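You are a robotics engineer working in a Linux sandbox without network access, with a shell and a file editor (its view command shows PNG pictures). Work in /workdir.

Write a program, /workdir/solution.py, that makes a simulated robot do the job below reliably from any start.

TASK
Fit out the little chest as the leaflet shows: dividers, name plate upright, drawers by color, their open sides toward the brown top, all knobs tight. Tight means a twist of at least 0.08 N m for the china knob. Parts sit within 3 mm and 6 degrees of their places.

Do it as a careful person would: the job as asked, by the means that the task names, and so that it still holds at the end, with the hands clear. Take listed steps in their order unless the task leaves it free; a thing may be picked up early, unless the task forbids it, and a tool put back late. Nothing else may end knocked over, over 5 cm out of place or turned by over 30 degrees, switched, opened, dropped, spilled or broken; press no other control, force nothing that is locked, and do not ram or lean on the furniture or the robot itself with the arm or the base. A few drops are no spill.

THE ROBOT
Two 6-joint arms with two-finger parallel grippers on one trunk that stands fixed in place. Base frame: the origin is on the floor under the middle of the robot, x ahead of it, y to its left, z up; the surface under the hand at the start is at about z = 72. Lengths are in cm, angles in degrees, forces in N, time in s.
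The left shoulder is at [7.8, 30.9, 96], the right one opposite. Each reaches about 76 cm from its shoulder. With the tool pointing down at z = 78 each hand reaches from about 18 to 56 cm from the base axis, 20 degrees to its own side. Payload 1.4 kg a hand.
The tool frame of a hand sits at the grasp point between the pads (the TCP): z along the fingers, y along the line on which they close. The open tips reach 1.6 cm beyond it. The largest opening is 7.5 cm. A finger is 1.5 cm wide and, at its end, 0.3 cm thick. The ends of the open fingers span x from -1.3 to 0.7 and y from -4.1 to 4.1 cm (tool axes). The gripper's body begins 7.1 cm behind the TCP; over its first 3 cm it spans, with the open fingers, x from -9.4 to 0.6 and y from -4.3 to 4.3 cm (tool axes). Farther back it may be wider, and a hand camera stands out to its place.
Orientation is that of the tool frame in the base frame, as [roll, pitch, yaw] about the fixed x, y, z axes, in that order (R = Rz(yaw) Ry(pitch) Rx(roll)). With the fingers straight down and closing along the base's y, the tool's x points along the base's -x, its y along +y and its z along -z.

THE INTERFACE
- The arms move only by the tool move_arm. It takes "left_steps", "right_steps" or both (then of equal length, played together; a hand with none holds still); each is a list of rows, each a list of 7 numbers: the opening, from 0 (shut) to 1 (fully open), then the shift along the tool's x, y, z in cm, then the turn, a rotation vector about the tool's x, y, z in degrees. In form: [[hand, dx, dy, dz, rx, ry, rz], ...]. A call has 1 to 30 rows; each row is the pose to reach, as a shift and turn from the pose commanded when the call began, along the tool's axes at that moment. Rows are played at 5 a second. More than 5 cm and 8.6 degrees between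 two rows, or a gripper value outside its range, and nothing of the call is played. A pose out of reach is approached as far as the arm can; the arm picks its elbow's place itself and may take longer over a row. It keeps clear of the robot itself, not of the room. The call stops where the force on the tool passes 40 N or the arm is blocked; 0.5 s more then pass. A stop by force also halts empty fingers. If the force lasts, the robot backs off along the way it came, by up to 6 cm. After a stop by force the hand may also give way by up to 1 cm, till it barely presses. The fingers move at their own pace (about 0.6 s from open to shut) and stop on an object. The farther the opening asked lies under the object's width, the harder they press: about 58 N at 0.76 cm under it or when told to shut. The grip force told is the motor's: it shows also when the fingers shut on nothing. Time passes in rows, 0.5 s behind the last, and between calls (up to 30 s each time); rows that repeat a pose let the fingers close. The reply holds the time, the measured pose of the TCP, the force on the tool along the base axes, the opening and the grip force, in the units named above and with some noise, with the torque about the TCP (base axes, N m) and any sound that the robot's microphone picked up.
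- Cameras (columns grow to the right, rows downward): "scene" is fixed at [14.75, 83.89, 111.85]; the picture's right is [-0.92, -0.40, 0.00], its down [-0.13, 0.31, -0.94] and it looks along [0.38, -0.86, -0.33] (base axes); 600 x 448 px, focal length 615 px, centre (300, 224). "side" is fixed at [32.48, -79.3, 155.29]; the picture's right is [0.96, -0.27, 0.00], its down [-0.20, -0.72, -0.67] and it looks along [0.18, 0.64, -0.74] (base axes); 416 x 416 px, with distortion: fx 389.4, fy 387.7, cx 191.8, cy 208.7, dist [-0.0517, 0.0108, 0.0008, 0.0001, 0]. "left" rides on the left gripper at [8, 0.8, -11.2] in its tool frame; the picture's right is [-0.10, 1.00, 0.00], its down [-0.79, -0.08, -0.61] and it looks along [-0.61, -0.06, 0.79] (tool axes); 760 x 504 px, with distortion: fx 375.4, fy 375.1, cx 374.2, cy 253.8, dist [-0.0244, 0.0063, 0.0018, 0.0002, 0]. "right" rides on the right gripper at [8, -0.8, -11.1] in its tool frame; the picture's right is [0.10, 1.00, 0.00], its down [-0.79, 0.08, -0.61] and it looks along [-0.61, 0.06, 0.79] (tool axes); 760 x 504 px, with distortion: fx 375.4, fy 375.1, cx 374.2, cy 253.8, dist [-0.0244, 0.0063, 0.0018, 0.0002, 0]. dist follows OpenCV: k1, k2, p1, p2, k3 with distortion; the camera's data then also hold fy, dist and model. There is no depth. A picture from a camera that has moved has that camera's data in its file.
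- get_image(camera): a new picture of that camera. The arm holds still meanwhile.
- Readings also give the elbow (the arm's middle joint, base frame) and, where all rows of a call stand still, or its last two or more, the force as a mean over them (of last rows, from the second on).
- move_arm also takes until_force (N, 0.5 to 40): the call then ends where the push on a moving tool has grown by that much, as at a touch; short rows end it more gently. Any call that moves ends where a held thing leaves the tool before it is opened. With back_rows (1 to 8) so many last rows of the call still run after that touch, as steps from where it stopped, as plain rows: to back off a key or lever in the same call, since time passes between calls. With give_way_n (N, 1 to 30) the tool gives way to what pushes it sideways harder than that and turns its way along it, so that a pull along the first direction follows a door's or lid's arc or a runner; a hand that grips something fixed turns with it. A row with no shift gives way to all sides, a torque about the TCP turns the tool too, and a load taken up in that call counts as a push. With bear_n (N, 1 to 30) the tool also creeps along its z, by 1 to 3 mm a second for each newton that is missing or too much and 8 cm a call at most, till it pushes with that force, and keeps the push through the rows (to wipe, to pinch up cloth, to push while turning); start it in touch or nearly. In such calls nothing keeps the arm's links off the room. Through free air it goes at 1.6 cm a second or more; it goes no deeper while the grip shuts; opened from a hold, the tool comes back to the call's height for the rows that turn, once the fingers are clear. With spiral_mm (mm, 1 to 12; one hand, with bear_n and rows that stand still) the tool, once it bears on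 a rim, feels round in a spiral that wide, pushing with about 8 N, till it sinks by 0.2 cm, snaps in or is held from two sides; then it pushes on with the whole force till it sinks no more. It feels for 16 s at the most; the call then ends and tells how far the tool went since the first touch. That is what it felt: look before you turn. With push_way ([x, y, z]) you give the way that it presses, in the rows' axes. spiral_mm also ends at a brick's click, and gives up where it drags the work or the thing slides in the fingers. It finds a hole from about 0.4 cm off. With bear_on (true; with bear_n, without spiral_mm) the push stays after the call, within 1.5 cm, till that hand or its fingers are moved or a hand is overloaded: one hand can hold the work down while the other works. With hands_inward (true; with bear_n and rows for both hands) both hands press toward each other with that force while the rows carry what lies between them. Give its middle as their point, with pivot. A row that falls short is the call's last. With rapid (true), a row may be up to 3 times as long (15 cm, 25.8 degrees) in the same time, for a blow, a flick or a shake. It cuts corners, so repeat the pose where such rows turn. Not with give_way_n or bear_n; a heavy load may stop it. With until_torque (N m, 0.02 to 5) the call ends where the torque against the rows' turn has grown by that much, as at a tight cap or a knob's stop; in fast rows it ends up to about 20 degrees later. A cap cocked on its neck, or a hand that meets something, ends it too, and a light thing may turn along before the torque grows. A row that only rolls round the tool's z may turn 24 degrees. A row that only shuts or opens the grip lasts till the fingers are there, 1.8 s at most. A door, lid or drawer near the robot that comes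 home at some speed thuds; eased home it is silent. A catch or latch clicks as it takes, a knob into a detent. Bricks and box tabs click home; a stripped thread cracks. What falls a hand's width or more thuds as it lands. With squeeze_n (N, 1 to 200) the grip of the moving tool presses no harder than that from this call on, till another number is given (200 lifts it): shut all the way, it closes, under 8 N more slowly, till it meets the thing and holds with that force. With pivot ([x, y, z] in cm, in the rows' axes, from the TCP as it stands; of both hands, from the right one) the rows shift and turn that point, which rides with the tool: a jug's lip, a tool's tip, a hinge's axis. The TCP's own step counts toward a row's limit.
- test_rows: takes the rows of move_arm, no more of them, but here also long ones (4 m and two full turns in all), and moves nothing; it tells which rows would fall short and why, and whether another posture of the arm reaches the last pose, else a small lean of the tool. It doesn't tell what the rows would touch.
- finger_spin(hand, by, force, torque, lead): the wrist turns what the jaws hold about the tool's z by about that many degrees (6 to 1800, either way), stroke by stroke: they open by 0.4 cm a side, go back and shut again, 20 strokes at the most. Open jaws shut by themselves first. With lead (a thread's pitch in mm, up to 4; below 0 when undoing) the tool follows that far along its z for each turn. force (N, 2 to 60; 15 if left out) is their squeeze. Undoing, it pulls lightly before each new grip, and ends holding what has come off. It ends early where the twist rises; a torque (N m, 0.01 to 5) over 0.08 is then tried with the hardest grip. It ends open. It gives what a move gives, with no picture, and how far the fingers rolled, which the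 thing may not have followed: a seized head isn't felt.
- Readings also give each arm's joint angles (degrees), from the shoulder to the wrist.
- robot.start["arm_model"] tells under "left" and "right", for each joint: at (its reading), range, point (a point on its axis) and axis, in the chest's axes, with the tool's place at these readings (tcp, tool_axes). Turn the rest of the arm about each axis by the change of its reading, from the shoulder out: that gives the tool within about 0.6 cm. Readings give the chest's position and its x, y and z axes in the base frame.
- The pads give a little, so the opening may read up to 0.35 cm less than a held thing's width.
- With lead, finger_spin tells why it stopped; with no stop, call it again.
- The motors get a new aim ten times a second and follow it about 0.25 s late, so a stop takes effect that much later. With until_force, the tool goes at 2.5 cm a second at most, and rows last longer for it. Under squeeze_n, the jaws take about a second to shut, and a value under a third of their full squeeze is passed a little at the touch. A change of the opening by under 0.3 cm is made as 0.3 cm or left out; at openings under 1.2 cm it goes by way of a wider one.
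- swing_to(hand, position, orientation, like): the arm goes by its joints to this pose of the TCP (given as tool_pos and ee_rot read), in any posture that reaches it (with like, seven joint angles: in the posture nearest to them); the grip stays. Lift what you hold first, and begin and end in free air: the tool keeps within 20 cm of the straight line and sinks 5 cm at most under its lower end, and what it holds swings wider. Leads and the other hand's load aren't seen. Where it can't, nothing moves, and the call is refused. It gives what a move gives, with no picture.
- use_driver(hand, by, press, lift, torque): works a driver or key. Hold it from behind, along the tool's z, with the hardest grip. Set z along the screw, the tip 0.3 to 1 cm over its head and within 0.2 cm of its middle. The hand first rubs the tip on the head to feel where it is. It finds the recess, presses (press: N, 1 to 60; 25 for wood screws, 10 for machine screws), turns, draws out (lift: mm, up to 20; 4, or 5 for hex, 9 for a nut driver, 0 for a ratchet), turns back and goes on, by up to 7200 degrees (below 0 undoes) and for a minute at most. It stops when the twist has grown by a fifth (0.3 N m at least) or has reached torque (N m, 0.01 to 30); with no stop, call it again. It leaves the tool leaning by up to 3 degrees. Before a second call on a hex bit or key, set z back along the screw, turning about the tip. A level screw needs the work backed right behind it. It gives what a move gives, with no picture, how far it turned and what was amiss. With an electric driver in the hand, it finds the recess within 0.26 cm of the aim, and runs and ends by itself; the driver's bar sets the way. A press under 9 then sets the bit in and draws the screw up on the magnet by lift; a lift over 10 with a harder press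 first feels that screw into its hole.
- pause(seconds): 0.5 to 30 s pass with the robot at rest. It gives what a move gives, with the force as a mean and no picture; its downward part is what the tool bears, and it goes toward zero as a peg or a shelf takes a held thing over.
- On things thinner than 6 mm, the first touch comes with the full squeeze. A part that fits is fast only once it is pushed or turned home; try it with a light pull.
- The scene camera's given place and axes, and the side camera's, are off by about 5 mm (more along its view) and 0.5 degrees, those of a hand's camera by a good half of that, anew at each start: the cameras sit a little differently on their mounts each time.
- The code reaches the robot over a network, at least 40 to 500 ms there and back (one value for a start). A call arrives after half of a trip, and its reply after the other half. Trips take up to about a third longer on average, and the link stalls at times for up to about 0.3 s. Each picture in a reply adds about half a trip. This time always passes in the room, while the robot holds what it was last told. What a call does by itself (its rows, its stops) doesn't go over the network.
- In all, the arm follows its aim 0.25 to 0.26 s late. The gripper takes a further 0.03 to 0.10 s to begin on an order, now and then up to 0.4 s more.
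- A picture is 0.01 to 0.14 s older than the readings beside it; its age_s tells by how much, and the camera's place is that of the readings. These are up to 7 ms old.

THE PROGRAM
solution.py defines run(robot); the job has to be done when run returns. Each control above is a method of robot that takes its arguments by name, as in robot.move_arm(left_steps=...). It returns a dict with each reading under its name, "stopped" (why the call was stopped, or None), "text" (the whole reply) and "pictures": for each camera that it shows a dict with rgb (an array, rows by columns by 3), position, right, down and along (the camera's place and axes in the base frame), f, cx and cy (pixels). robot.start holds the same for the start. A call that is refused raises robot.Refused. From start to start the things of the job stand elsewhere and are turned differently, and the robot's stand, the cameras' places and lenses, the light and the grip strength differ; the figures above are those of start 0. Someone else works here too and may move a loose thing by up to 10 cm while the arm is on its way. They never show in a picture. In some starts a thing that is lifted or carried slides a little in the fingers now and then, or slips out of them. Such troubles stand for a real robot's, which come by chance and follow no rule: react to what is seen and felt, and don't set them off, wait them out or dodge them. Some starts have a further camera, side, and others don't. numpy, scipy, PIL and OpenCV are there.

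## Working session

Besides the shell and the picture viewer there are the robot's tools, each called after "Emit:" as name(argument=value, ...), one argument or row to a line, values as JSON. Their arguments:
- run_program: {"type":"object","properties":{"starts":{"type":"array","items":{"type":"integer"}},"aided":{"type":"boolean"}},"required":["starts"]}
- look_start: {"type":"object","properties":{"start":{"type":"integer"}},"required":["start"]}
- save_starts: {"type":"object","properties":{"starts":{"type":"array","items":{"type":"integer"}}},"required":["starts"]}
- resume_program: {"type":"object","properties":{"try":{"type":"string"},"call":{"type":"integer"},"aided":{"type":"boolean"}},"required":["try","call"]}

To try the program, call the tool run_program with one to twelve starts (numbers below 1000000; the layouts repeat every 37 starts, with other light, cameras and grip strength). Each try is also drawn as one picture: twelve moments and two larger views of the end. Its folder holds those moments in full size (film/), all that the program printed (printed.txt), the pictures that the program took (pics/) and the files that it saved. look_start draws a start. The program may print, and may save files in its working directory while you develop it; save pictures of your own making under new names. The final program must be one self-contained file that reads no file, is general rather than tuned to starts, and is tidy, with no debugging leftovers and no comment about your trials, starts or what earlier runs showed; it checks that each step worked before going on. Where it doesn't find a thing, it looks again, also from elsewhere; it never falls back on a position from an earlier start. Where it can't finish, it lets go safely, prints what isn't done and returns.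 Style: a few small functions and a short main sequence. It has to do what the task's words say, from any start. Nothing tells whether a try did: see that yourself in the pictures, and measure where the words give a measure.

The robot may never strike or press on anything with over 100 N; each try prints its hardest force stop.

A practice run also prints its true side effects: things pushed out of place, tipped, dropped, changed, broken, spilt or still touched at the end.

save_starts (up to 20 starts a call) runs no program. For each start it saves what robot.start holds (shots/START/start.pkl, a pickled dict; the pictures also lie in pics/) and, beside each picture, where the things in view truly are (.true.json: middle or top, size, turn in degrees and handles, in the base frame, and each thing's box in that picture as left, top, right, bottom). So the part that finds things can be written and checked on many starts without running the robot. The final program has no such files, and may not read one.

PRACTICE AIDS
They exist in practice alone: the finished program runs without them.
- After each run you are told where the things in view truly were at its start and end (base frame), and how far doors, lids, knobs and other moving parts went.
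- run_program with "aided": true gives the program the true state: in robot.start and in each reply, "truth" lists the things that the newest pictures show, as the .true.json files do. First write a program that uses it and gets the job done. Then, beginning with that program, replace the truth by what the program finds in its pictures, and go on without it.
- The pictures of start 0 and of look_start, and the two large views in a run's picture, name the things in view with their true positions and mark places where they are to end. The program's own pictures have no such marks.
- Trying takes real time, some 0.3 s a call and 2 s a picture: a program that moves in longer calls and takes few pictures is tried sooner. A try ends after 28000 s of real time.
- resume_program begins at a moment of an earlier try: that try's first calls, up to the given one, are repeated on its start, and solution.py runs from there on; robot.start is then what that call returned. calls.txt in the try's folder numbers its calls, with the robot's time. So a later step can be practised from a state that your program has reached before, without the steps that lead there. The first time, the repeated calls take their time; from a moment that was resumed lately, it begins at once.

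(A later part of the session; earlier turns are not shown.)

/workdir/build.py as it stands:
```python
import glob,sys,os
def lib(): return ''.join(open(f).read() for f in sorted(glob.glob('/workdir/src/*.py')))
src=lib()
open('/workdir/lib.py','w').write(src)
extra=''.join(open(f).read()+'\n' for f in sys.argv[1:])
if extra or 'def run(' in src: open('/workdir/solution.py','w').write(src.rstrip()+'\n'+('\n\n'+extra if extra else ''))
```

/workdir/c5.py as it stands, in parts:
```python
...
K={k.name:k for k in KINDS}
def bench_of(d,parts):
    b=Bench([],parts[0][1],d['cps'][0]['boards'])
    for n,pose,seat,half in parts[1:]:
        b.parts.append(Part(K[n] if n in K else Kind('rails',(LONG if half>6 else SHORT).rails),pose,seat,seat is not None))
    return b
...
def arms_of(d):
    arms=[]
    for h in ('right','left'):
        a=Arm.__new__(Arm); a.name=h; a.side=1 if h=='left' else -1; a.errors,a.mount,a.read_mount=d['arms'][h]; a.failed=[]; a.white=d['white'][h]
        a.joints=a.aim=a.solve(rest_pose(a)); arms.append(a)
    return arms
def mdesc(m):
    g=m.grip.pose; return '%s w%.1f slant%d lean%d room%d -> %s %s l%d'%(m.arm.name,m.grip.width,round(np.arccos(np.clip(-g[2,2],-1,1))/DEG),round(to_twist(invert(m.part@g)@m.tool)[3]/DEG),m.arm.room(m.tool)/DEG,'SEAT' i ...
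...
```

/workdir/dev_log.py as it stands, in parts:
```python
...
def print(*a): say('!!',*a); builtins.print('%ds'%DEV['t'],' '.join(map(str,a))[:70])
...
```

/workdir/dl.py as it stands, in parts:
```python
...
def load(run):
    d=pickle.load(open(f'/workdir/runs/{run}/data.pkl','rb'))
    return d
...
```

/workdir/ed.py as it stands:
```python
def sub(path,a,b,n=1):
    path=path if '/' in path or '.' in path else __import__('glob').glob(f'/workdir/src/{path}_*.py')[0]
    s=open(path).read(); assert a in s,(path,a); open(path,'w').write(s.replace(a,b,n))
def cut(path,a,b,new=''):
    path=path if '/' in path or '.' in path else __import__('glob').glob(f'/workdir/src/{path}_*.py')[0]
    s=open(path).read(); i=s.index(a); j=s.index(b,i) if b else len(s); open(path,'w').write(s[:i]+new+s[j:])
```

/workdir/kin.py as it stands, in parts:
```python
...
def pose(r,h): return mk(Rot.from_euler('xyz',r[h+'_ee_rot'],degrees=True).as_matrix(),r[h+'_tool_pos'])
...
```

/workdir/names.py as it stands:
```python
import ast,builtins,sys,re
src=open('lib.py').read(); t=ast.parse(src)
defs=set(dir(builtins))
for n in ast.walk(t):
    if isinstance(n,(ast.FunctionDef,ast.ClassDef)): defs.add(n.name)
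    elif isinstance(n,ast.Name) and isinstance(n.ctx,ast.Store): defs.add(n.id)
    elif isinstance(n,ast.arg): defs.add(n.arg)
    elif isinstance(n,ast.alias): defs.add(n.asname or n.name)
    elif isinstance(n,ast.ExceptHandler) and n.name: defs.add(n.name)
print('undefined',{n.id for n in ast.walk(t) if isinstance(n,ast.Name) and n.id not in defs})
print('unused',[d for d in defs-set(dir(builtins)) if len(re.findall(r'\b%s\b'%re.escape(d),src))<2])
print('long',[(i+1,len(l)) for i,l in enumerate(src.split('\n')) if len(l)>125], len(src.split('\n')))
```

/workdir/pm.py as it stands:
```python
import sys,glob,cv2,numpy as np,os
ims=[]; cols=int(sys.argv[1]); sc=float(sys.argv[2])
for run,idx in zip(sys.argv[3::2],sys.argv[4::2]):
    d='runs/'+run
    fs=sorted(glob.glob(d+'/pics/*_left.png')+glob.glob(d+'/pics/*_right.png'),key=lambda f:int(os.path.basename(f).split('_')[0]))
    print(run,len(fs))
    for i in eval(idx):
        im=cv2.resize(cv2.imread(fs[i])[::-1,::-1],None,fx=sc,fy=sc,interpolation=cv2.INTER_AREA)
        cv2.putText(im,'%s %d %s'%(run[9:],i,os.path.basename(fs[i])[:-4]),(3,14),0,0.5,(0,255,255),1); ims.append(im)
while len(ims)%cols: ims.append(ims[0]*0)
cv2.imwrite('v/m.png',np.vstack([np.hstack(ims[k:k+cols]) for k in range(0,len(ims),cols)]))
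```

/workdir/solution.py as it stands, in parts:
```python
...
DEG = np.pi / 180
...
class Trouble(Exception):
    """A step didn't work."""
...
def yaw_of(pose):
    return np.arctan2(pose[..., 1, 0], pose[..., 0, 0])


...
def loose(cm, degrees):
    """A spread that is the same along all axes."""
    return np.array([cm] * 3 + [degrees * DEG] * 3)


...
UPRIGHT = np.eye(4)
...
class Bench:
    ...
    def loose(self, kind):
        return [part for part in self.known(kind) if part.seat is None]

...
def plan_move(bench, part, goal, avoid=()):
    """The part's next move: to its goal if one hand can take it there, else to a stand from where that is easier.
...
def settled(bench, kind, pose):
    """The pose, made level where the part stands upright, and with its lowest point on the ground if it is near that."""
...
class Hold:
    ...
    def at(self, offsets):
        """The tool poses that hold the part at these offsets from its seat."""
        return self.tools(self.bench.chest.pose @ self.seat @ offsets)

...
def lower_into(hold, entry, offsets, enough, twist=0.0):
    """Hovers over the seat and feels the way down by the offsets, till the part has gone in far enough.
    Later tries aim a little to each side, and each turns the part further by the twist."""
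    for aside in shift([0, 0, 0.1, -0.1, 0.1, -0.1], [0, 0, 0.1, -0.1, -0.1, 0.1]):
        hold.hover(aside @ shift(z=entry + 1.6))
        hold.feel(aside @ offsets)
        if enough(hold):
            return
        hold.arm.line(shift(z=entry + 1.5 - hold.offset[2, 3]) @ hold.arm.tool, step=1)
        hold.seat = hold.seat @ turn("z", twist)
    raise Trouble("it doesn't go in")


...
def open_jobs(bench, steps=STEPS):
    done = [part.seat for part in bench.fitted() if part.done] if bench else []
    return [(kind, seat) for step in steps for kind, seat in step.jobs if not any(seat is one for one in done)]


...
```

View /workdir/v/m.png

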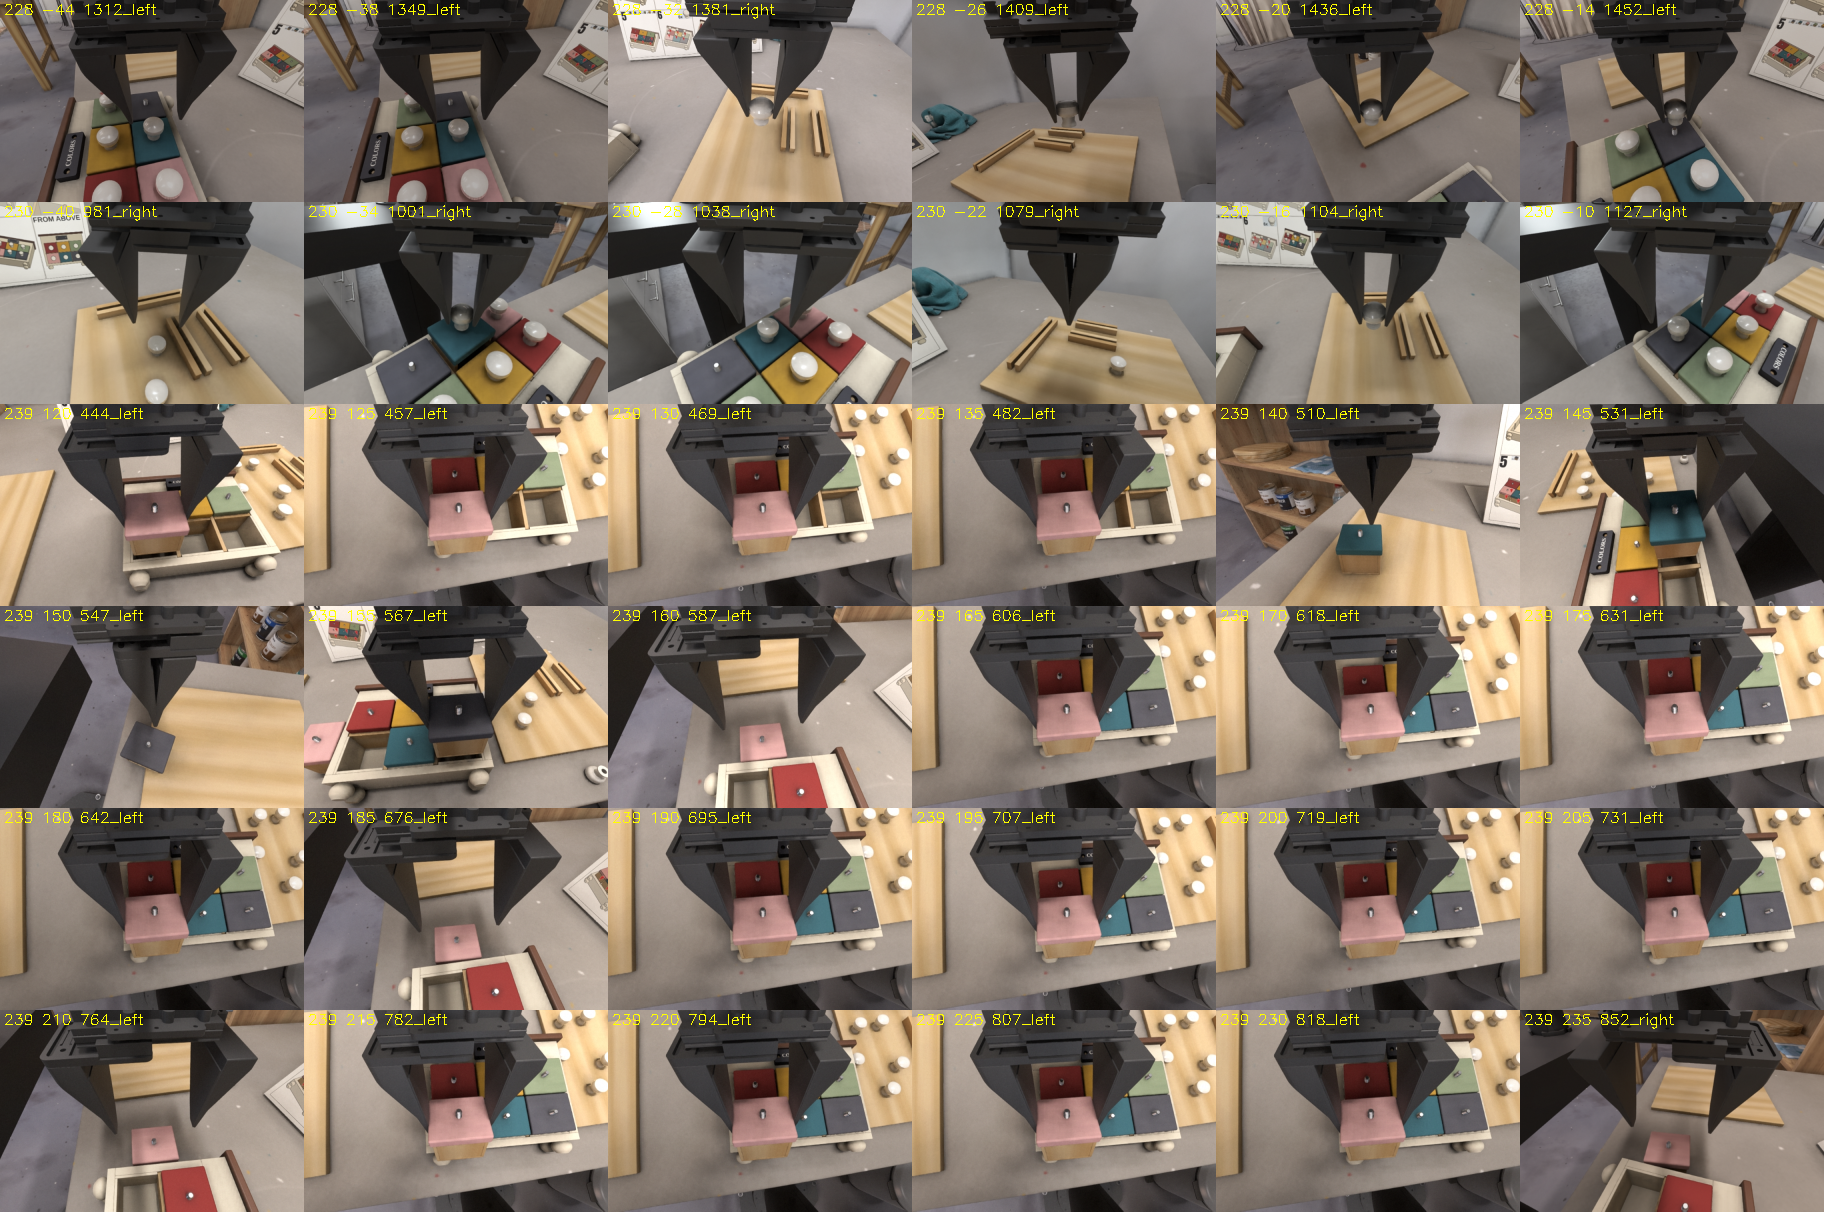

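```bash
cd /workdir && grep -h "go in" runs/04[0234]_*/log.txt | cut -d' ' -f3- | sort | uniq -c; cat t25.py; python t25.py | tail -50
```

```text
      2 grey drawer: it doesn't go in
      6 knob: it doesn't go in
      2 pink drawer: it doesn't go in
      2 teal drawer: it doesn't go in
      1 yellow drawer: it doesn't go in
import glob,re,numpy as np,collections
np.set_printoptions(precision=2,suppress=True,linewidth=200)
C=collections.defaultdict(list); R=[]
for r in sorted(glob.glob('runs/038_start*'))+sorted(glob.glob('runs/04*_start*')):
    L=open(r+'/log.txt').read()
    for blk in re.split(r'\d+/\d+s CP \d+ ',L)[1:]:
        name=blk.split('\n')[0].split()[-1]
        if name not in('drawer','plate') or 'INJECT' in blk: continue
        ls=[l for l in blk.split('\n') if ' off [' in l]
        feels=[l for l in ls if ' q[' not in l]
        if not feels: continue
        n=len(feels)+("doesn't go in" in blk); w=re.findall(r'plan \w+ w(\S+)',blk)[-1]
        C[name,w].append(n)
        if name=='drawer':
            k=ls.index(feels[0]); inh=np.array(re.findall(r'\[([^\[]*?)\]',ls[k-1].split(' q[')[1])[0].split(),float)
            g=np.array(re.findall(r'grasped \[(.*?)\]',blk)[-1].split(),float)
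            off=lambda l:np.array(re.search(r'off \[(.*?)\]',l)[1].split(),float)
            R.append(np.r_[n,float(w),inh,g,off(ls[k-1]),off(feels[0])])
for k,v in C.items(): print(k,np.bincount(v,minlength=8)[1:])
R=np.array(R); np.save('dr.npy',R)
dev=R[:,2]+R[:,8]+(R[:,6]+R[:,12])*np.pi/180*4.9
for lo,hi in ((-9,-.25),(-.25,-.12),(-.12,-.04),(-.04,.04),(.04,.12),(.12,.25),(.25,9)):
    m=(dev>=lo)&(dev<hi); print('dev x',lo,hi,m.sum(),(R[m,0]==1).mean().round(2),R[m,0].mean().round(2))
dev=R[:,3]-(R[:,5])*np.pi/180*4.9
for lo,hi in ((-9,-.12),(-.12,-.04),(-.04,.04),(.04,.12),(.12,9)):
    m=(dev>=lo)&(dev<hi); print('dev y',lo,hi,m.sum(),(R[m,0]==1).mean().round(2),R[m,0].mean().round(2))
ok=R[:,0]==1; print('in: off std',R[ok,20:22].std(0),R[ok,20:22].mean(0),np.percentile(abs(R[ok,20:22]),95,axis=0))
print(R[~ok][:,[0,1,14,15,20,21,22]])Traceback (most recent call last):
  File "/workdir/t25.py", line 5, in <module>
    L=open(r+'/log.txt').read()
      ~~~~^^^^^^^^^^^^^^
FileNotFoundError: [Errno 2] No such file or directory: 'runs/045_start228/log.txt'
```

```bash
cd /workdir && python pm.py 8 0.3 045_start228 "range(92,204,2)"
```

```text
045_start228 357
```

View /workdir/v/m.png

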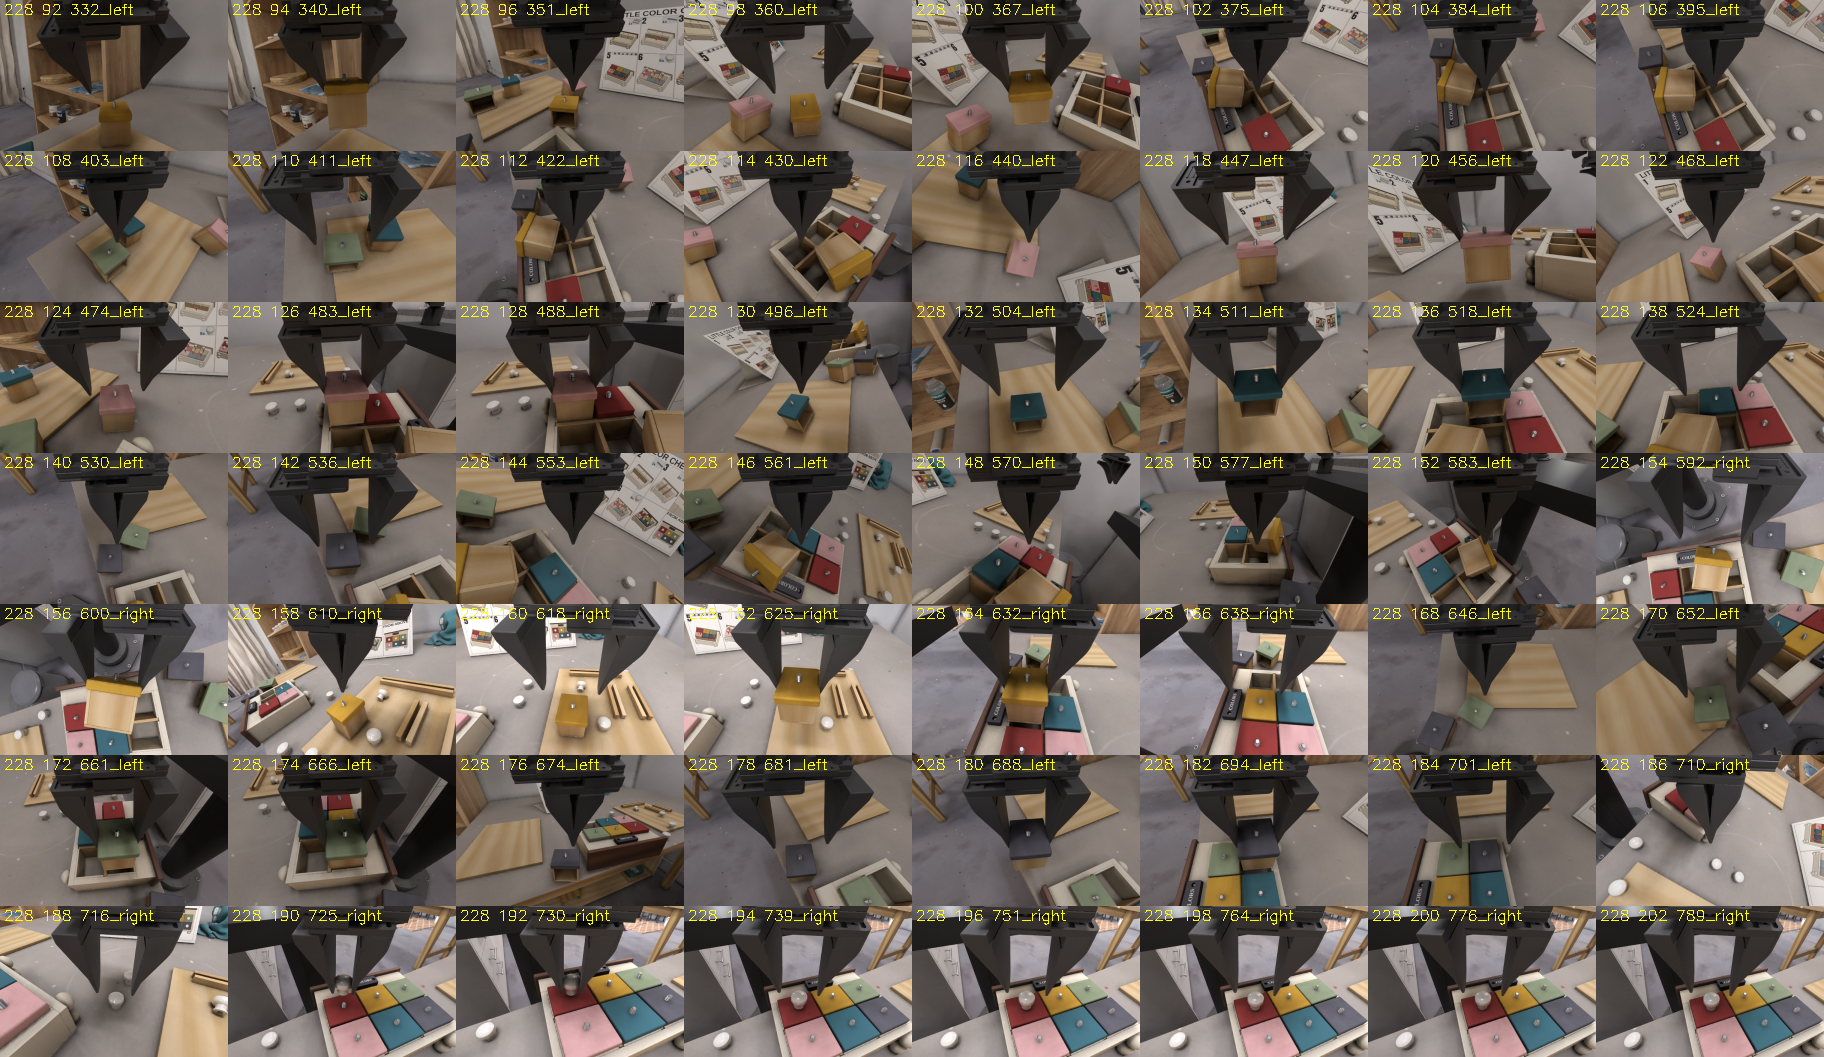

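```bash
cd /workdir && python - <<'E'
from ed import *
sub('85','''    raise Trouble("it doesn't go in")''','''    hold.arm.failed.append(hold.at(UPRIGHT))
    raise Trouble("it doesn't go in")''')
E
python build.py && python names.py && cat > t37.py <<'E'
from c5 import *
for r in ('040_start128','044_start191','044_start197'):
    d=load(r); d.setdefault('white',{'left':0,'right':0})
    for tag in ('name plate','pink drawer'):
        cp=[c for c in d['cps'] if c['tag']==tag]
        if not cp: continue
        b=bench_of(d,cp[0]['parts']); b.arms=arms_of(d); p=b.loose(K[tag])[0]; seat=dict(open_jobs(None))[K[tag]]
        p.pose=settled(b,p.kind,p.pose)
        for k in range(4):
            for _ in range(5):
                m=plan_move(b,p,b.chest.pose@seat)
                if m.final: break
                p.pose=m.goal
            t=m.goal@m.grip.pose; print(r,tag,k,_,mdesc(m),round(yaw_of(t)/DEG)); m.arm.failed.append(t)
E
python t37.py; diff solution.py final_045.py
```

```text
undefined set()
unused ['run']
long [] 2212
044_start191 name plate 0 1 right w5.4 slant11 lean0 room16 -> SEAT [40.1  5.2] l0 174
044_start191 name plate 1 0 right w5.4 slant11 lean0 room16 -> SEAT [40.1  5.2] l0 174
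044_start191 name plate 2 0 right w5.4 slant11 lean0 room16 -> SEAT [40.1  5.2] l0 174
044_start191 name plate 3 0 right w5.4 slant11 lean0 room16 -> SEAT [40.1  5.2] l0 174
044_start191 pink drawer 0 1 left w4.9 slant22 lean0 room33 -> SEAT [48.6 -2.1] l0 83
044_start191 pink drawer 1 0 left w4.9 slant22 lean0 room33 -> SEAT [48.6 -2.1] l0 83
044_start191 pink drawer 2 1 left w5.7 slant22 lean0 room20 -> SEAT [48.6 -2.1] l0 173
044_start191 pink drawer 3 0 left w5.7 slant22 lean0 room20 -> SEAT [48.6 -2.1] l0 173
044_start197 name plate 0 0 right w5.4 slant0 lean0 room18 -> SEAT [33.5 14.8] l0 120
044_start197 name plate 1 0 right w5.4 slant0 lean0 room18 -> SEAT [33.5 14.8] l0 120
044_start197 name plate 2 1 left w5.4 slant11 lean0 room15 -> SEAT [33.5 14.8] l0 120
044_start197 name plate 3 0 left w5.4 slant11 lean0 room15 -> SEAT [33.5 14.8] l0 120
044_start197 pink drawer 0 0 left w4.9 slant0 lean0 room27 -> SEAT [32.8  3.8] l0 -150
044_start197 pink drawer 1 0 left w5.7 slant0 lean0 room33 -> SEAT [32.8  3.8] l0 120
044_start197 pink drawer 2 0 left w4.9 slant0 lean0 room27 -> SEAT [32.8  3.8] l0 -150
044_start197 pink drawer 3 0 left w5.7 slant0 lean0 room33 -> SEAT [32.8  3.8] l0 120
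1985d1984
<     hold.arm.failed.append(hold.at(UPRIGHT))
```

Emit:
run_program(
  starts=[259,261,237,240,247,248,251,253,256,258],
)

```text
start 259: the program ran to its end; ended at 2729 s after 1203 calls; force stops 0; side effects: none; picture: runs/046_start259/film.png
truly, at the start (base frame, cm): little chest frame middle [52.5, -4.6, 74.9], turned 28.0 degrees; long divider middle [62.7, -36.5, 75.1], turned -90.0 degrees; short divider middle [53.0, -40.0, 75.1], turned 0.0 degrees; short divider middle [53.0, -45.3, 75.1], turned 0.0 degrees; name plate middle [51.8, -52.8, 72.5], turned 156.0 degrees; red mini drawer middle [47.7, 18.7, 76.0], turned -32.0 degrees; yellow mini drawer middle [64.5, 25.9, 76.0], turned -84.0 degrees; green mini drawer middle [41.9, 38.4, 75.6], turned -151.0 degrees; pink mini drawer middle [63.6, 17.0, 76.0], turned -122.0 degrees; teal mini drawer middle [53.7, 28.5, 76.0], turned 85.0 degrees; grey mini drawer middle [34.1, 23.5, 75.1], turned -169.0 degrees; china knob middle [54.6, -23.1, 73.2], turned -81.0 degrees; china knob middle [56.5, -33.8, 74.1], turned 0.0 degrees; china knob middle [50.0, -24.7, 73.2], turned 148.0 degrees; china knob middle [49.5, -33.8, 74.1], turned 0.0 degrees; china knob middle [44.8, -25.6, 74.1], turned 166.0 degrees
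truly, at the end (base frame, cm): little chest frame middle [42.4, -9.1, 74.9], turned 27.0 degrees; long divider middle [42.7, -9.7, 74.8], turned 27.0 degrees; short divider middle [45.3, -8.4, 74.8], turned 117.0 degrees; name plate middle [39.6, -3.6, 77.6], turned 27.0 degrees; red mini drawer middle [36.3, -10.1, 76.0], turned 27.0 degrees; yellow mini drawer middle [41.6, -7.5, 76.0], turned 27.0 degrees; green mini drawer middle [46.8, -4.8, 76.0], turned 27.0 degrees; pink mini drawer middle [38.5, -14.7, 76.0], turned 28.0 degrees; teal mini drawer middle [43.8, -12.0, 76.0], turned 28.0 degrees; grey mini drawer middle [49.1, -9.4, 76.0], turned 28.0 degrees; china knob middle [46.8, -4.9, 79.4], turned 38.0 degrees; china knob middle [43.8, -12.0, 79.4], turned 130.0 degrees; china knob middle [41.6, -7.5, 79.4], turned 9.0 degrees; china knob middle [38.5, -14.7, 79.4], turned 131.0 degrees; china knob middle [36.4, -10.1, 79.4], turned -52.0 degrees; china knob middle [49.1, -9.4, 79.4], turned 161.0 degrees
The chest is fitted out.

start 261: the program ran to its end; ended at 2729 s after 1183 calls; force stops 0; side effects: none; picture: runs/046_start261/film.png
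truly, at the start (base frame, cm): little chest frame middle [48.9, 4.6, 74.9], turned -178.0 degrees; long divider middle [57.6, -27.0, 75.1], turned -88.0 degrees; short divider middle [48.0, -30.8, 75.1], turned 2.0 degrees; short divider middle [48.2, -36.1, 75.1], turned 2.0 degrees; name plate middle [37.2, -38.3, 73.4], turned -124.0 degrees; red mini drawer middle [47.4, 28.1, 76.0], turned -93.0 degrees; yellow mini drawer middle [57.6, 42.3, 76.0], turned 75.0 degrees; green mini drawer middle [39.7, 44.0, 76.0], turned 24.0 degrees; pink mini drawer middle [57.4, 19.9, 75.7], turned -67.0 degrees; teal mini drawer middle [47.8, 38.1, 76.0], turned 87.0 degrees; grey mini drawer middle [38.4, 25.6, 76.0], turned -9.0 degrees; china knob middle [46.5, -12.6, 73.2], turned -153.0 degrees; china knob middle [50.5, -27.1, 74.1], turned 46.0 degrees; china knob middle [34.9, 0.7, 73.2], turned 78.0 degrees; china knob middle [42.6, -28.2, 74.1], turned -165.0 degrees; china knob middle [32.7, -12.4, 73.2], turned -179.0 degrees
truly, at the end (base frame, cm): little chest frame middle [37.7, 2.4, 74.9], turned -178.0 degrees; long divider middle [37.7, 3.1, 74.8], turned -178.0 degrees; short divider middle [40.7, 3.3, 74.8], turned 92.0 degrees; short divider middle [34.8, 3.1, 74.8], turned 92.0 degrees; name plate middle [37.9, -3.7, 77.6], turned -178.0 degrees; red mini drawer middle [43.7, 0.8, 76.0], turned -178.0 degrees; yellow mini drawer middle [37.8, 0.6, 76.0], turned -178.0 degrees; green mini drawer middle [31.9, 0.4, 76.0], turned -178.0 degrees; pink mini drawer middle [43.5, 5.9, 76.0], turned -177.0 degrees; teal mini drawer middle [37.7, 5.7, 76.0], turned -178.0 degrees; grey mini drawer middle [31.8, 5.5, 76.0], turned -177.0 degrees; china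 knob middle [37.8, 0.7, 79.4], turned -4.0 degrees; china knob middle [37.7, 5.7, 79.4], turned 120.0 degrees; china knob middle [31.8, 5.5, 79.4], turned -122.0 degrees; china knob middle [43.5, 5.9, 79.4], turned -47.0 degrees; china knob middle [43.6, 0.9, 79.4], turned -149.0 degrees
knob: it isn't where it was
The chest is fitted out.

start 237: the program ran to its end; ended at 2466 s after 1072 calls; force stops 0; side effects: none; picture: runs/046_start237/film.png
truly, at the start (base frame, cm): little chest frame middle [47.6, 4.6, 74.9], turned 31.0 degrees; long divider middle [57.7, -26.5, 75.1], turned -90.0 degrees; short divider middle [48.0, -30.0, 75.1], turned 0.0 degrees; short divider middle [48.0, -35.3, 75.1], turned 0.0 degrees; name plate middle [34.5, -31.8, 73.4], turned -173.0 degrees; red mini drawer middle [45.9, 29.0, 76.0], turned -94.0 degrees; yellow mini drawer middle [53.2, 35.6, 76.0], turned 175.0 degrees; green mini drawer middle [31.2, 42.5, 75.7], turned -50.0 degrees; pink mini drawer middle [54.6, 24.0, 76.0], turned 176.0 degrees; teal mini drawer middle [46.6, 39.0, 76.0], turned 86.0 degrees; grey mini drawer middle [35.1, 21.8, 75.7], turned 51.0 degrees; china knob middle [48.5, -11.3, 73.2], turned 86.0 degrees; china knob middle [52.0, -22.1, 74.1], turned -9.0 degrees; china knob middle [42.0, -17.5, 74.1], turned 165.0 degrees; china knob middle [42.4, -23.5, 74.1], turned -88.0 degrees; china knob middle [41.1, -11.7, 73.2], turned -104.0 degrees
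truly, at the end (base frame, cm): little chest frame middle [37.6, 2.0, 74.9], turned 30.0 degrees; long divider middle [37.9, 1.4, 74.8], turned -150.0 degrees; short divider middle [35.4, -0.1, 74.8], turned 120.0 degrees; short divider middle [40.4, 2.9, 74.8], turned 120.0 degrees; name plate middle [34.5, 7.3, 77.6], turned 30.0 degrees; red mini drawer middle [31.6, 0.6, 76.0], turned 31.0 degrees; yellow mini drawer middle [36.7, 3.6, 76.0], turned 30.0 degrees; green mini drawer middle [41.7, 6.6, 76.0], turned 31.0 degrees; pink mini drawer middle [34.1, -3.8, 76.0], turned 31.0 degrees; teal mini drawer middle [39.2, -0.9, 76.0], turned 30.0 degrees; grey mini drawer middle [44.3, 2.2, 76.0], turned 32.0 degrees; china knob middle [36.7, 3.6, 79.4], turned -138.0 degrees; china knob middle [39.1, -0.8, 79.4], turned 134.0 degrees; china knob middle [41.7, 6.5, 79.4], turned -47.0 degrees; china knob middle [34.1, -3.8, 79.4], turned 58.0 degrees; china knob middle [31.6, 0.6, 79.4], turned 15.0 degrees
The chest is fitted out.

start 240: the program ran to its end; ended at 2985 s after 1346 calls; force stops 0; side effects: none; picture: runs/046_start240/film.png
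truly, at the start (base frame, cm): little chest frame middle [53.8, 9.2, 74.9], turned -88.0 degrees; long divider middle [64.1, -21.6, 75.1], turned -89.0 degrees; short divider middle [54.5, -25.3, 75.1], turned 1.0 degrees; short divider middle [54.6, -30.6, 75.1], turned 1.0 degrees; name plate middle [34.2, -25.4, 72.5], turned 168.0 degrees; red mini drawer middle [54.4, 33.1, 76.0], turned -87.0 degrees; yellow mini drawer middle [60.1, 51.6, 75.6], turned -82.0 degrees; green mini drawer middle [41.1, 45.9, 76.0], turned 27.0 degrees; pink mini drawer middle [64.0, 29.3, 76.0], turned -18.0 degrees; teal mini drawer middle [53.8, 43.0, 76.0], turned 93.0 degrees; grey mini drawer middle [44.8, 25.4, 75.8], turned -44.0 degrees; china knob middle [55.6, -6.0, 73.2], turned 11.0 degrees; china knob middle [54.7, -20.3, 74.1], turned 86.0 degrees; china knob middle [49.4, -7.1, 73.2], turned -131.0 degrees; china knob middle [48.3, -19.9, 74.1], turned -36.0 degrees; china knob middle [38.2, -2.9, 73.2], turned 105.0 degrees
truly, at the end (base frame, cm): little chest frame middle [40.6, 7.8, 74.9], turned -86.0 degrees; long divider middle [39.9, 7.8, 74.8], turned -86.0 degrees; short divider middle [39.7, 10.8, 74.8], turned 4.0 degrees; short divider middle [40.1, 4.9, 74.8], turned 4.0 degrees; name plate middle [46.7, 8.2, 77.6], turned -86.0 degrees; red mini drawer middle [42.0, 13.8, 76.0], turned -86.0 degrees; yellow mini drawer middle [42.4, 7.9, 76.0], turned -86.0 degrees; green mini drawer middle [42.8, 2.0, 76.0], turned -86.0 degrees; pink mini drawer middle [37.0, 13.5, 76.0], turned -87.0 degrees; teal mini drawer middle [37.4, 7.6, 76.0], turned -85.0 degrees; grey mini drawer middle [37.7, 1.7, 76.0], turned -85.0 degrees; china knob middle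 [42.4, 7.9, 79.4], turned -111.0 degrees; china knob middle [37.4, 7.6, 79.4], turned -112.0 degrees; china knob middle [42.0, 13.8, 79.4], turned -67.0 degrees; china knob middle [37.0, 13.5, 79.4], turned 41.0 degrees; china knob middle [37.7, 1.7, 79.4], turned 180.0 degrees
name plate: the fingers didn't close on it
The chest is fitted out.

start 247: the program ran to its end; ended at 3190 s after 1433 calls; force stops 0; side effects: none; picture: runs/046_start247/film.png
truly, at the start (base frame, cm): little chest frame middle [52.9, 4.9, 74.9], turned 99.0 degrees; long divider middle [62.7, -26.5, 75.1], turned -90.0 degrees; short divider middle [53.0, -30.0, 75.1], turned 0.0 degrees; short divider middle [53.0, -35.3, 75.1], turned 0.0 degrees; name plate middle [42.9, -29.1, 73.4], turned -113.0 degrees; red mini drawer middle [53.5, 29.0, 76.0], turned -85.0 degrees; yellow mini drawer middle [60.7, 44.1, 76.0], turned 1.0 degrees; green mini drawer middle [44.1, 40.5, 76.0], turned -28.0 degrees; pink mini drawer middle [60.8, 33.6, 76.0], turned 28.0 degrees; teal mini drawer middle [52.5, 39.0, 76.0], turned 95.0 degrees; grey mini drawer middle [44.0, 22.3, 76.0], turned 142.0 degrees; china knob middle [50.5, -9.9, 73.2], turned 87.0 degrees; china knob middle [56.5, -23.8, 74.1], turned 0.0 degrees; china knob middle [51.4, -15.6, 74.1], turned -44.0 degrees; china knob middle [49.5, -23.8, 74.1], turned 0.0 degrees; china knob middle [36.7, -11.4, 73.2], turned 169.0 degrees
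truly, at the end (base frame, cm): little chest frame middle [42.1, 2.9, 74.9], turned 99.0 degrees; long divider middle [42.9, 3.0, 74.8], turned -81.0 degrees; short divider middle [43.3, 0.1, 74.8], turned 9.0 degrees; short divider middle [42.4, 5.9, 74.8], turned 9.0 degrees; name plate middle [36.1, 1.9, 77.6], turned 100.0 degrees; red mini drawer middle [41.3, -3.2, 76.0], turned 101.0 degrees; yellow mini drawer middle [40.3, 2.6, 76.0], turned 99.0 degrees; green mini drawer middle [39.4, 8.4, 76.0], turned 99.0 degrees; pink mini drawer middle [46.3, -2.4, 76.0], turned 99.0 degrees; teal mini drawer middle [45.3, 3.4, 76.0], turned 100.0 degrees; grey mini drawer middle [44.4, 9.2, 76.0], turned 100.0 degrees; china knob middle [40.4, 2.6, 79.4], turned -41.0 degrees; china knob middle [45.3, 3.4, 79.4], turned -20.0 degrees; china knob middle [44.4, 9.2, 79.4], turned -42.0 degrees; china knob middle [39.4, 8.3, 79.4], turned 155.0 degrees; china knob middle [41.3, -3.2, 79.4], turned -29.0 degrees
knob: it doesn't go in
The chest is fitted out.

start 248: the program ran to its end; ended at 2723 s after 1213 calls; force stops 0; side effects: none; picture: runs/046_start248/film.png
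truly, at the start (base frame, cm): little chest frame middle [33.4, 7.1, 74.9], turned 6.0 degrees; long divider middle [47.7, -21.5, 75.1], turned -90.0 degrees; short divider middle [38.0, -25.0, 75.1], turned 0.0 degrees; short divider middle [38.0, -30.3, 75.1], turned 0.0 degrees; name plate middle [22.0, -36.2, 72.5], turned -160.0 degrees; red mini drawer middle [32.5, 35.0, 76.0], turned -92.0 degrees; yellow mini drawer middle [43.5, 42.3, 76.0], turned -152.0 degrees; green mini drawer middle [19.2, 43.1, 76.0], turned 152.0 degrees; pink mini drawer middle [37.9, 23.9, 75.1], turned 124.0 degrees; teal mini drawer middle [32.7, 43.2, 76.0], turned -71.0 degrees; grey mini drawer middle [28.6, 23.4, 75.1], turned -115.0 degrees; china knob middle [39.8, -7.3, 73.2], turned -22.0 degrees; china knob middle [41.5, -18.8, 74.1], turned 0.0 degrees; china knob middle [32.6, -5.2, 73.2], turned -15.0 degrees; china knob middle [34.5, -18.8, 74.1], turned 0.0 degrees; china knob middle [23.7, -4.0, 73.1], turned 56.0 degrees
truly, at the end (base frame, cm): little chest frame middle [32.8, 6.9, 74.9], turned 7.0 degrees; long divider middle [32.9, 6.2, 74.8], turned -173.0 degrees; short divider middle [29.9, 5.8, 74.8], turned 97.0 degrees; short divider middle [35.8, 6.5, 74.8], turned 97.0 degrees; name plate middle [32.1, 12.9, 77.6], turned 7.0 degrees; red mini drawer middle [26.8, 7.9, 76.0], turned 7.0 degrees; yellow mini drawer middle [32.6, 8.7, 76.0], turned 7.0 degrees; green mini drawer middle [38.5, 9.4, 76.0], turned 7.0 degrees; pink mini drawer middle [27.3, 2.9, 76.0], turned 8.0 degrees; teal mini drawer middle [33.2, 3.6, 76.0], turned 8.0 degrees; grey mini drawer middle [39.1, 4.3, 76.0], turned 9.0 degrees; china knob middle [38.4, 9.3,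 79.4], turned 46.0 degrees; china knob middle [33.2, 3.7, 79.4], turned 161.0 degrees; china knob middle [26.8, 7.9, 79.4], turned 119.0 degrees; china knob middle [27.3, 2.9, 79.4], turned 167.0 degrees; china knob middle [32.6, 8.6, 79.4], turned -67.0 degrees
green drawer: stopped in row 10 (left hand): the arm was blocked (arm near the robot's body); the commanded pose is now the measured one
teal drawer: stopped in row 3 (left hand): the held thing left the tool; the commanded pose is now the measured one
green drawer: stopped in row 8 (left hand): the arm was blocked (arm near the robot's body); the commanded pose is now the measured one
green drawer: stopped in row 6 (left hand): the arm was blocked (arm near the robot's body); the commanded pose is now the measured one
green drawer: stopped in row 8 (left hand): the arm was blocked (arm near the robot's body); the commanded pose is now the measured one
The chest is fitted out.

start 251: the program ran to its end; ended at 2809 s after 1068 calls; force stops 0; side effects: none; picture: runs/046_start251/film.png
truly, at the start (base frame, cm): little chest frame middle [43.6, 2.2, 74.9], turned -151.0 degrees; long divider middle [52.7, -26.5, 75.1], turned -90.0 degrees; short divider middle [43.0, -30.0, 75.1], turned 0.0 degrees; short divider middle [43.0, -35.3, 75.1], turned 0.0 degrees; name plate middle [36.2, -41.9, 72.5], turned -59.0 degrees; red mini drawer middle [44.6, 29.3, 76.0], turned 128.0 degrees; yellow mini drawer middle [48.3, 41.1, 76.0], turned 113.0 degrees; green mini drawer middle [29.6, 42.2, 75.7], turned -4.0 degrees; pink mini drawer middle [55.9, 19.9, 75.1], turned -20.0 degrees; teal mini drawer middle [40.1, 37.6, 76.0], turned 113.0 degrees; grey mini drawer middle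 [33.3, 23.8, 76.0], turned 130.0 degrees; china knob middle [46.5, -18.3, 74.1], turned 0.0 degrees; china knob middle [46.5, -23.8, 74.1], turned 0.0 degrees; china knob middle [39.2, -19.7, 74.1], turned 168.0 degrees; china knob middle [39.5, -23.8, 74.1], turned 0.0 degrees; china knob middle [25.5, -8.1, 73.2], turned 23.0 degrees
truly, at the end (base frame, cm): little chest frame middle [35.8, -0.2, 74.9], turned -151.0 degrees; long divider middle [35.5, 0.5, 74.8], turned -151.0 degrees; short divider middle [38.0, 2.0, 74.8], turned 119.0 degrees; short divider middle [32.9, -0.9, 74.8], turned 119.0 degrees; name plate middle [38.7, -5.5, 77.6], turned -150.0 degrees; red mini drawer middle [41.8, 1.2, 76.0], turned -151.0 degrees; yellow mini drawer middle [36.7, -1.7, 76.0], turned -151.0 degrees; green mini drawer middle [31.5, -4.6, 76.0], turned -150.0 degrees; pink mini drawer middle [39.3, 5.6, 76.0], turned -150.0 degrees; teal mini drawer middle [34.2, 2.7, 76.0], turned -150.0 degrees; grey mini drawer middle [29.1, -0.2, 76.0], turned -149.0 degrees; china knob middle [31.5, -4.6, 79.4], turned 151.0 degrees; china knob middle [29.1, -0.2, 79.4], turned 160.0 degrees; china knob middle [36.7, -1.7, 79.4], turned -105.0 degrees; china knob middle [39.3, 5.6, 79.4], turned 155.0 degrees; china knob middle [41.8, 1.2, 79.4], turned -108.0 degrees
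The chest is fitted out.

start 253: the program ran to its end; ended at 2600 s after 1176 calls; force stops 0; side effects: none; picture: runs/046_start253/film.png
truly, at the start (base frame, cm): little chest frame middle [43.0, -0.1, 74.9], turned -14.0 degrees; long divider middle [52.7, -31.5, 75.1], turned -90.0 degrees; short divider middle [43.0, -35.0, 75.1], turned 0.0 degrees; short divider middle [43.0, -40.3, 75.1], turned 0.0 degrees; name plate middle [30.0, -46.0, 72.5], turned -173.0 degrees; red mini drawer middle [41.8, 23.9, 76.0], turned 95.0 degrees; yellow mini drawer middle [46.6, 35.8, 76.0], turned -175.0 degrees; green mini drawer middle [29.0, 33.3, 76.0], turned -123.0 degrees; pink mini drawer middle [53.0, 16.8, 75.7], turned -48.0 degrees; teal mini drawer middle [37.7, 31.4, 76.0], turned 103.0 degrees; grey mini drawer middle [31.7, 21.9, 76.0], turned -37.0 degrees; china knob middle [46.5, -23.3, 74.1], turned 0.0 degrees; china knob middle [46.5, -28.8, 74.1], turned 0.0 degrees; china knob middle [41.8, -21.7, 74.1], turned 107.0 degrees; china knob middle [39.5, -28.8, 74.1], turned 0.0 degrees; china knob middle [34.1, -22.4, 74.1], turned -131.0 degrees
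truly, at the end (base frame, cm): little chest frame middle [39.1, 1.4, 74.9], turned -15.0 degrees; long divider middle [38.9, 0.7, 74.8], turned 165.0 degrees; short divider middle [36.0, 1.5, 74.8], turned 75.0 degrees; short divider middle [41.7, 0.0, 74.8], turned 75.0 degrees; name plate middle [40.7, 7.3, 77.6], turned -14.0 degrees; red mini drawer middle [33.9, 4.6, 76.0], turned -15.0 degrees; yellow mini drawer middle [39.6, 3.2, 76.0], turned -14.0 degrees; green mini drawer middle [45.2, 1.7, 76.0], turned -15.0 degrees; pink mini drawer middle [32.5, -0.3, 76.0], turned -14.0 degrees; teal mini drawer middle [38.3, -1.7, 76.0], turned -13.0 degrees; grey mini drawer middle [43.9, -3.2, 76.0], turned -13.0 degrees; china knob middle [45.2, 1.6, 79.4], turned 132.0 degrees; china knob middle [38.3, -1.7, 79.4], turned 157.0 degrees; china knob middle [33.9, 4.6, 79.4], turned -88.0 degrees; china knob middle [32.5, -0.3, 79.4], turned 78.0 degrees; china knob middle [39.5, 3.1, 79.4], turned 4.0 degrees
The chest is fitted out.

start 256: the program ran to its end; ended at 2668 s after 1193 calls; force stops 0; side effects: none; picture: runs/046_start256/film.png
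truly, at the start (base frame, cm): little chest frame middle [44.8, 6.8, 74.9], turned 79.0 degrees; long divider middle [57.7, -21.5, 75.1], turned -90.0 degrees; short divider middle [48.0, -25.0, 75.1], turned 0.0 degrees; short divider middle [48.0, -30.3, 75.1], turned 0.0 degrees; name plate middle [33.4, -38.5, 72.5], turned 59.0 degrees; red mini drawer middle [48.0, 33.3, 76.0], turned -89.0 degrees; yellow mini drawer middle [56.7, 43.5, 76.0], turned 91.0 degrees; green mini drawer middle [39.5, 39.9, 76.0], turned -1.0 degrees; pink mini drawer middle [54.2, 23.4, 75.1], turned -89.0 degrees; teal mini drawer middle [47.7, 43.3, 76.0], turned 91.0 degrees; grey mini drawer middle [37.1, 24.0, 75.5], turned 32.0 degrees; china knob middle [48.9, -8.3, 73.2], turned -154.0 degrees; china knob middle [51.5, -18.8, 74.1], turned 0.0 degrees; china knob middle [44.3, -9.1, 73.2], turned 65.0 degrees; china knob middle [44.5, -18.8, 74.1], turned 0.0 degrees; china knob middle [39.0, -6.8, 73.2], turned -38.0 degrees
truly, at the end (base frame, cm): little chest frame middle [35.5, 6.2, 74.9], turned 78.0 degrees; long divider middle [36.2, 6.1, 74.8], turned -102.0 degrees; short divider middle [35.6, 3.2, 74.8], turned -12.0 degrees; short divider middle [36.8, 8.9, 74.8], turned -12.0 degrees; name plate middle [29.5, 7.4, 77.6], turned 79.0 degrees; red mini drawer middle [32.5, 0.8, 76.0], turned 78.0 degrees; yellow mini drawer middle [33.7, 6.6, 76.0], turned 78.0 degrees; green mini drawer middle [34.9, 12.4, 76.0], turned 78.0 degrees; pink mini drawer middle [37.4, -0.2, 76.0], turned 79.0 degrees; teal mini drawer middle [38.6, 5.5, 76.0], turned 80.0 degrees; grey mini drawer middle [39.9, 11.3, 76.0], turned 80.0 degrees; china knob middle [34.9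, 12.3, 79.4], turned -9.0 degrees; china knob middle [39.9, 11.3, 79.4], turned 79.0 degrees; china knob middle [33.7, 6.6, 79.4], turned -74.0 degrees; china knob middle [37.4, -0.2, 79.4], turned 156.0 degrees; china knob middle [32.5, 0.9, 79.4], turned -90.0 degrees
The chest is fitted out.

start 258: the program ran to its end; ended at 2428 s after 1074 calls; force stops 0; side effects: none; picture: runs/046_start258/film.png
truly, at the start (base frame, cm): little chest frame middle [43.5, 9.8, 74.9], turned 117.0 degrees; long divider middle [52.7, -21.5, 75.1], turned -90.0 degrees; short divider middle [43.0, -25.0, 75.1], turned 0.0 degrees; short divider middle [43.0, -30.3, 75.1], turned 0.0 degrees; name plate middle [30.6, -25.0, 73.4], turned -144.0 degrees; red mini drawer middle [40.7, 34.7, 76.0], turned -81.0 degrees; yellow mini drawer middle [49.7, 53.2, 75.9], turned 136.0 degrees; green mini drawer middle [27.2, 41.3, 76.0], turned 178.0 degrees; pink mini drawer middle [49.6, 36.1, 76.0], turned -81.0 degrees; teal mini drawer middle [38.5, 43.5, 76.0], turned 139.0 degrees; grey mini drawer middle [28.5, 29.9, 76.0], turned 31.0 degrees; china knob middle [46.5, -13.3, 74.1], turned 0.0 degrees; china knob middle [46.5, -18.8, 74.1], turned 0.0 degrees; china knob middle [46.3, -7.1, 73.2], turned -179.0 degrees; china knob middle [41.4, -20.7, 74.1], turned 59.0 degrees; china knob middle [31.5, -7.1, 73.2], turned -137.0 degrees
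truly, at the end (base frame, cm): little chest frame middle [37.1, 4.3, 74.9], turned 149.0 degrees; long divider middle [37.5, 4.9, 74.8], turned 149.0 degrees; short divider middle [40.1, 3.4, 74.8], turned 59.0 degrees; short divider middle [35.0, 6.4, 74.8], turned 59.0 degrees; name plate middle [34.0, -0.9, 77.6], turned 149.0 degrees; red mini drawer middle [41.3, -0.3, 76.0], turned 149.0 degrees; yellow mini drawer middle [36.2, 2.7, 76.0], turned 149.0 degrees; green mini drawer middle [31.1, 5.7, 76.0], turned 149.0 degrees; pink mini drawer middle [43.9, 4.1, 76.0], turned 150.0 degrees; teal mini drawer middle [38.8, 7.0, 76.0], turned 150.0 degrees; grey mini drawer middle [33.8, 10.1, 76.0], turned 151.0 degrees; china knob middle [31.2, 5.7, 79.4], turned 166.0 degrees; china knob middle [38.8, 7.0, 79.4], turned 158.0 degrees; china knob middle [36.2, 2.8, 79.4], turned 20.0 degrees; china knob middle [33.8, 10.1, 79.4], turned 165.0 degrees; china knob middle [41.2, -0.2, 79.4], turned -48.0 degrees
The chest is fitted out.
```

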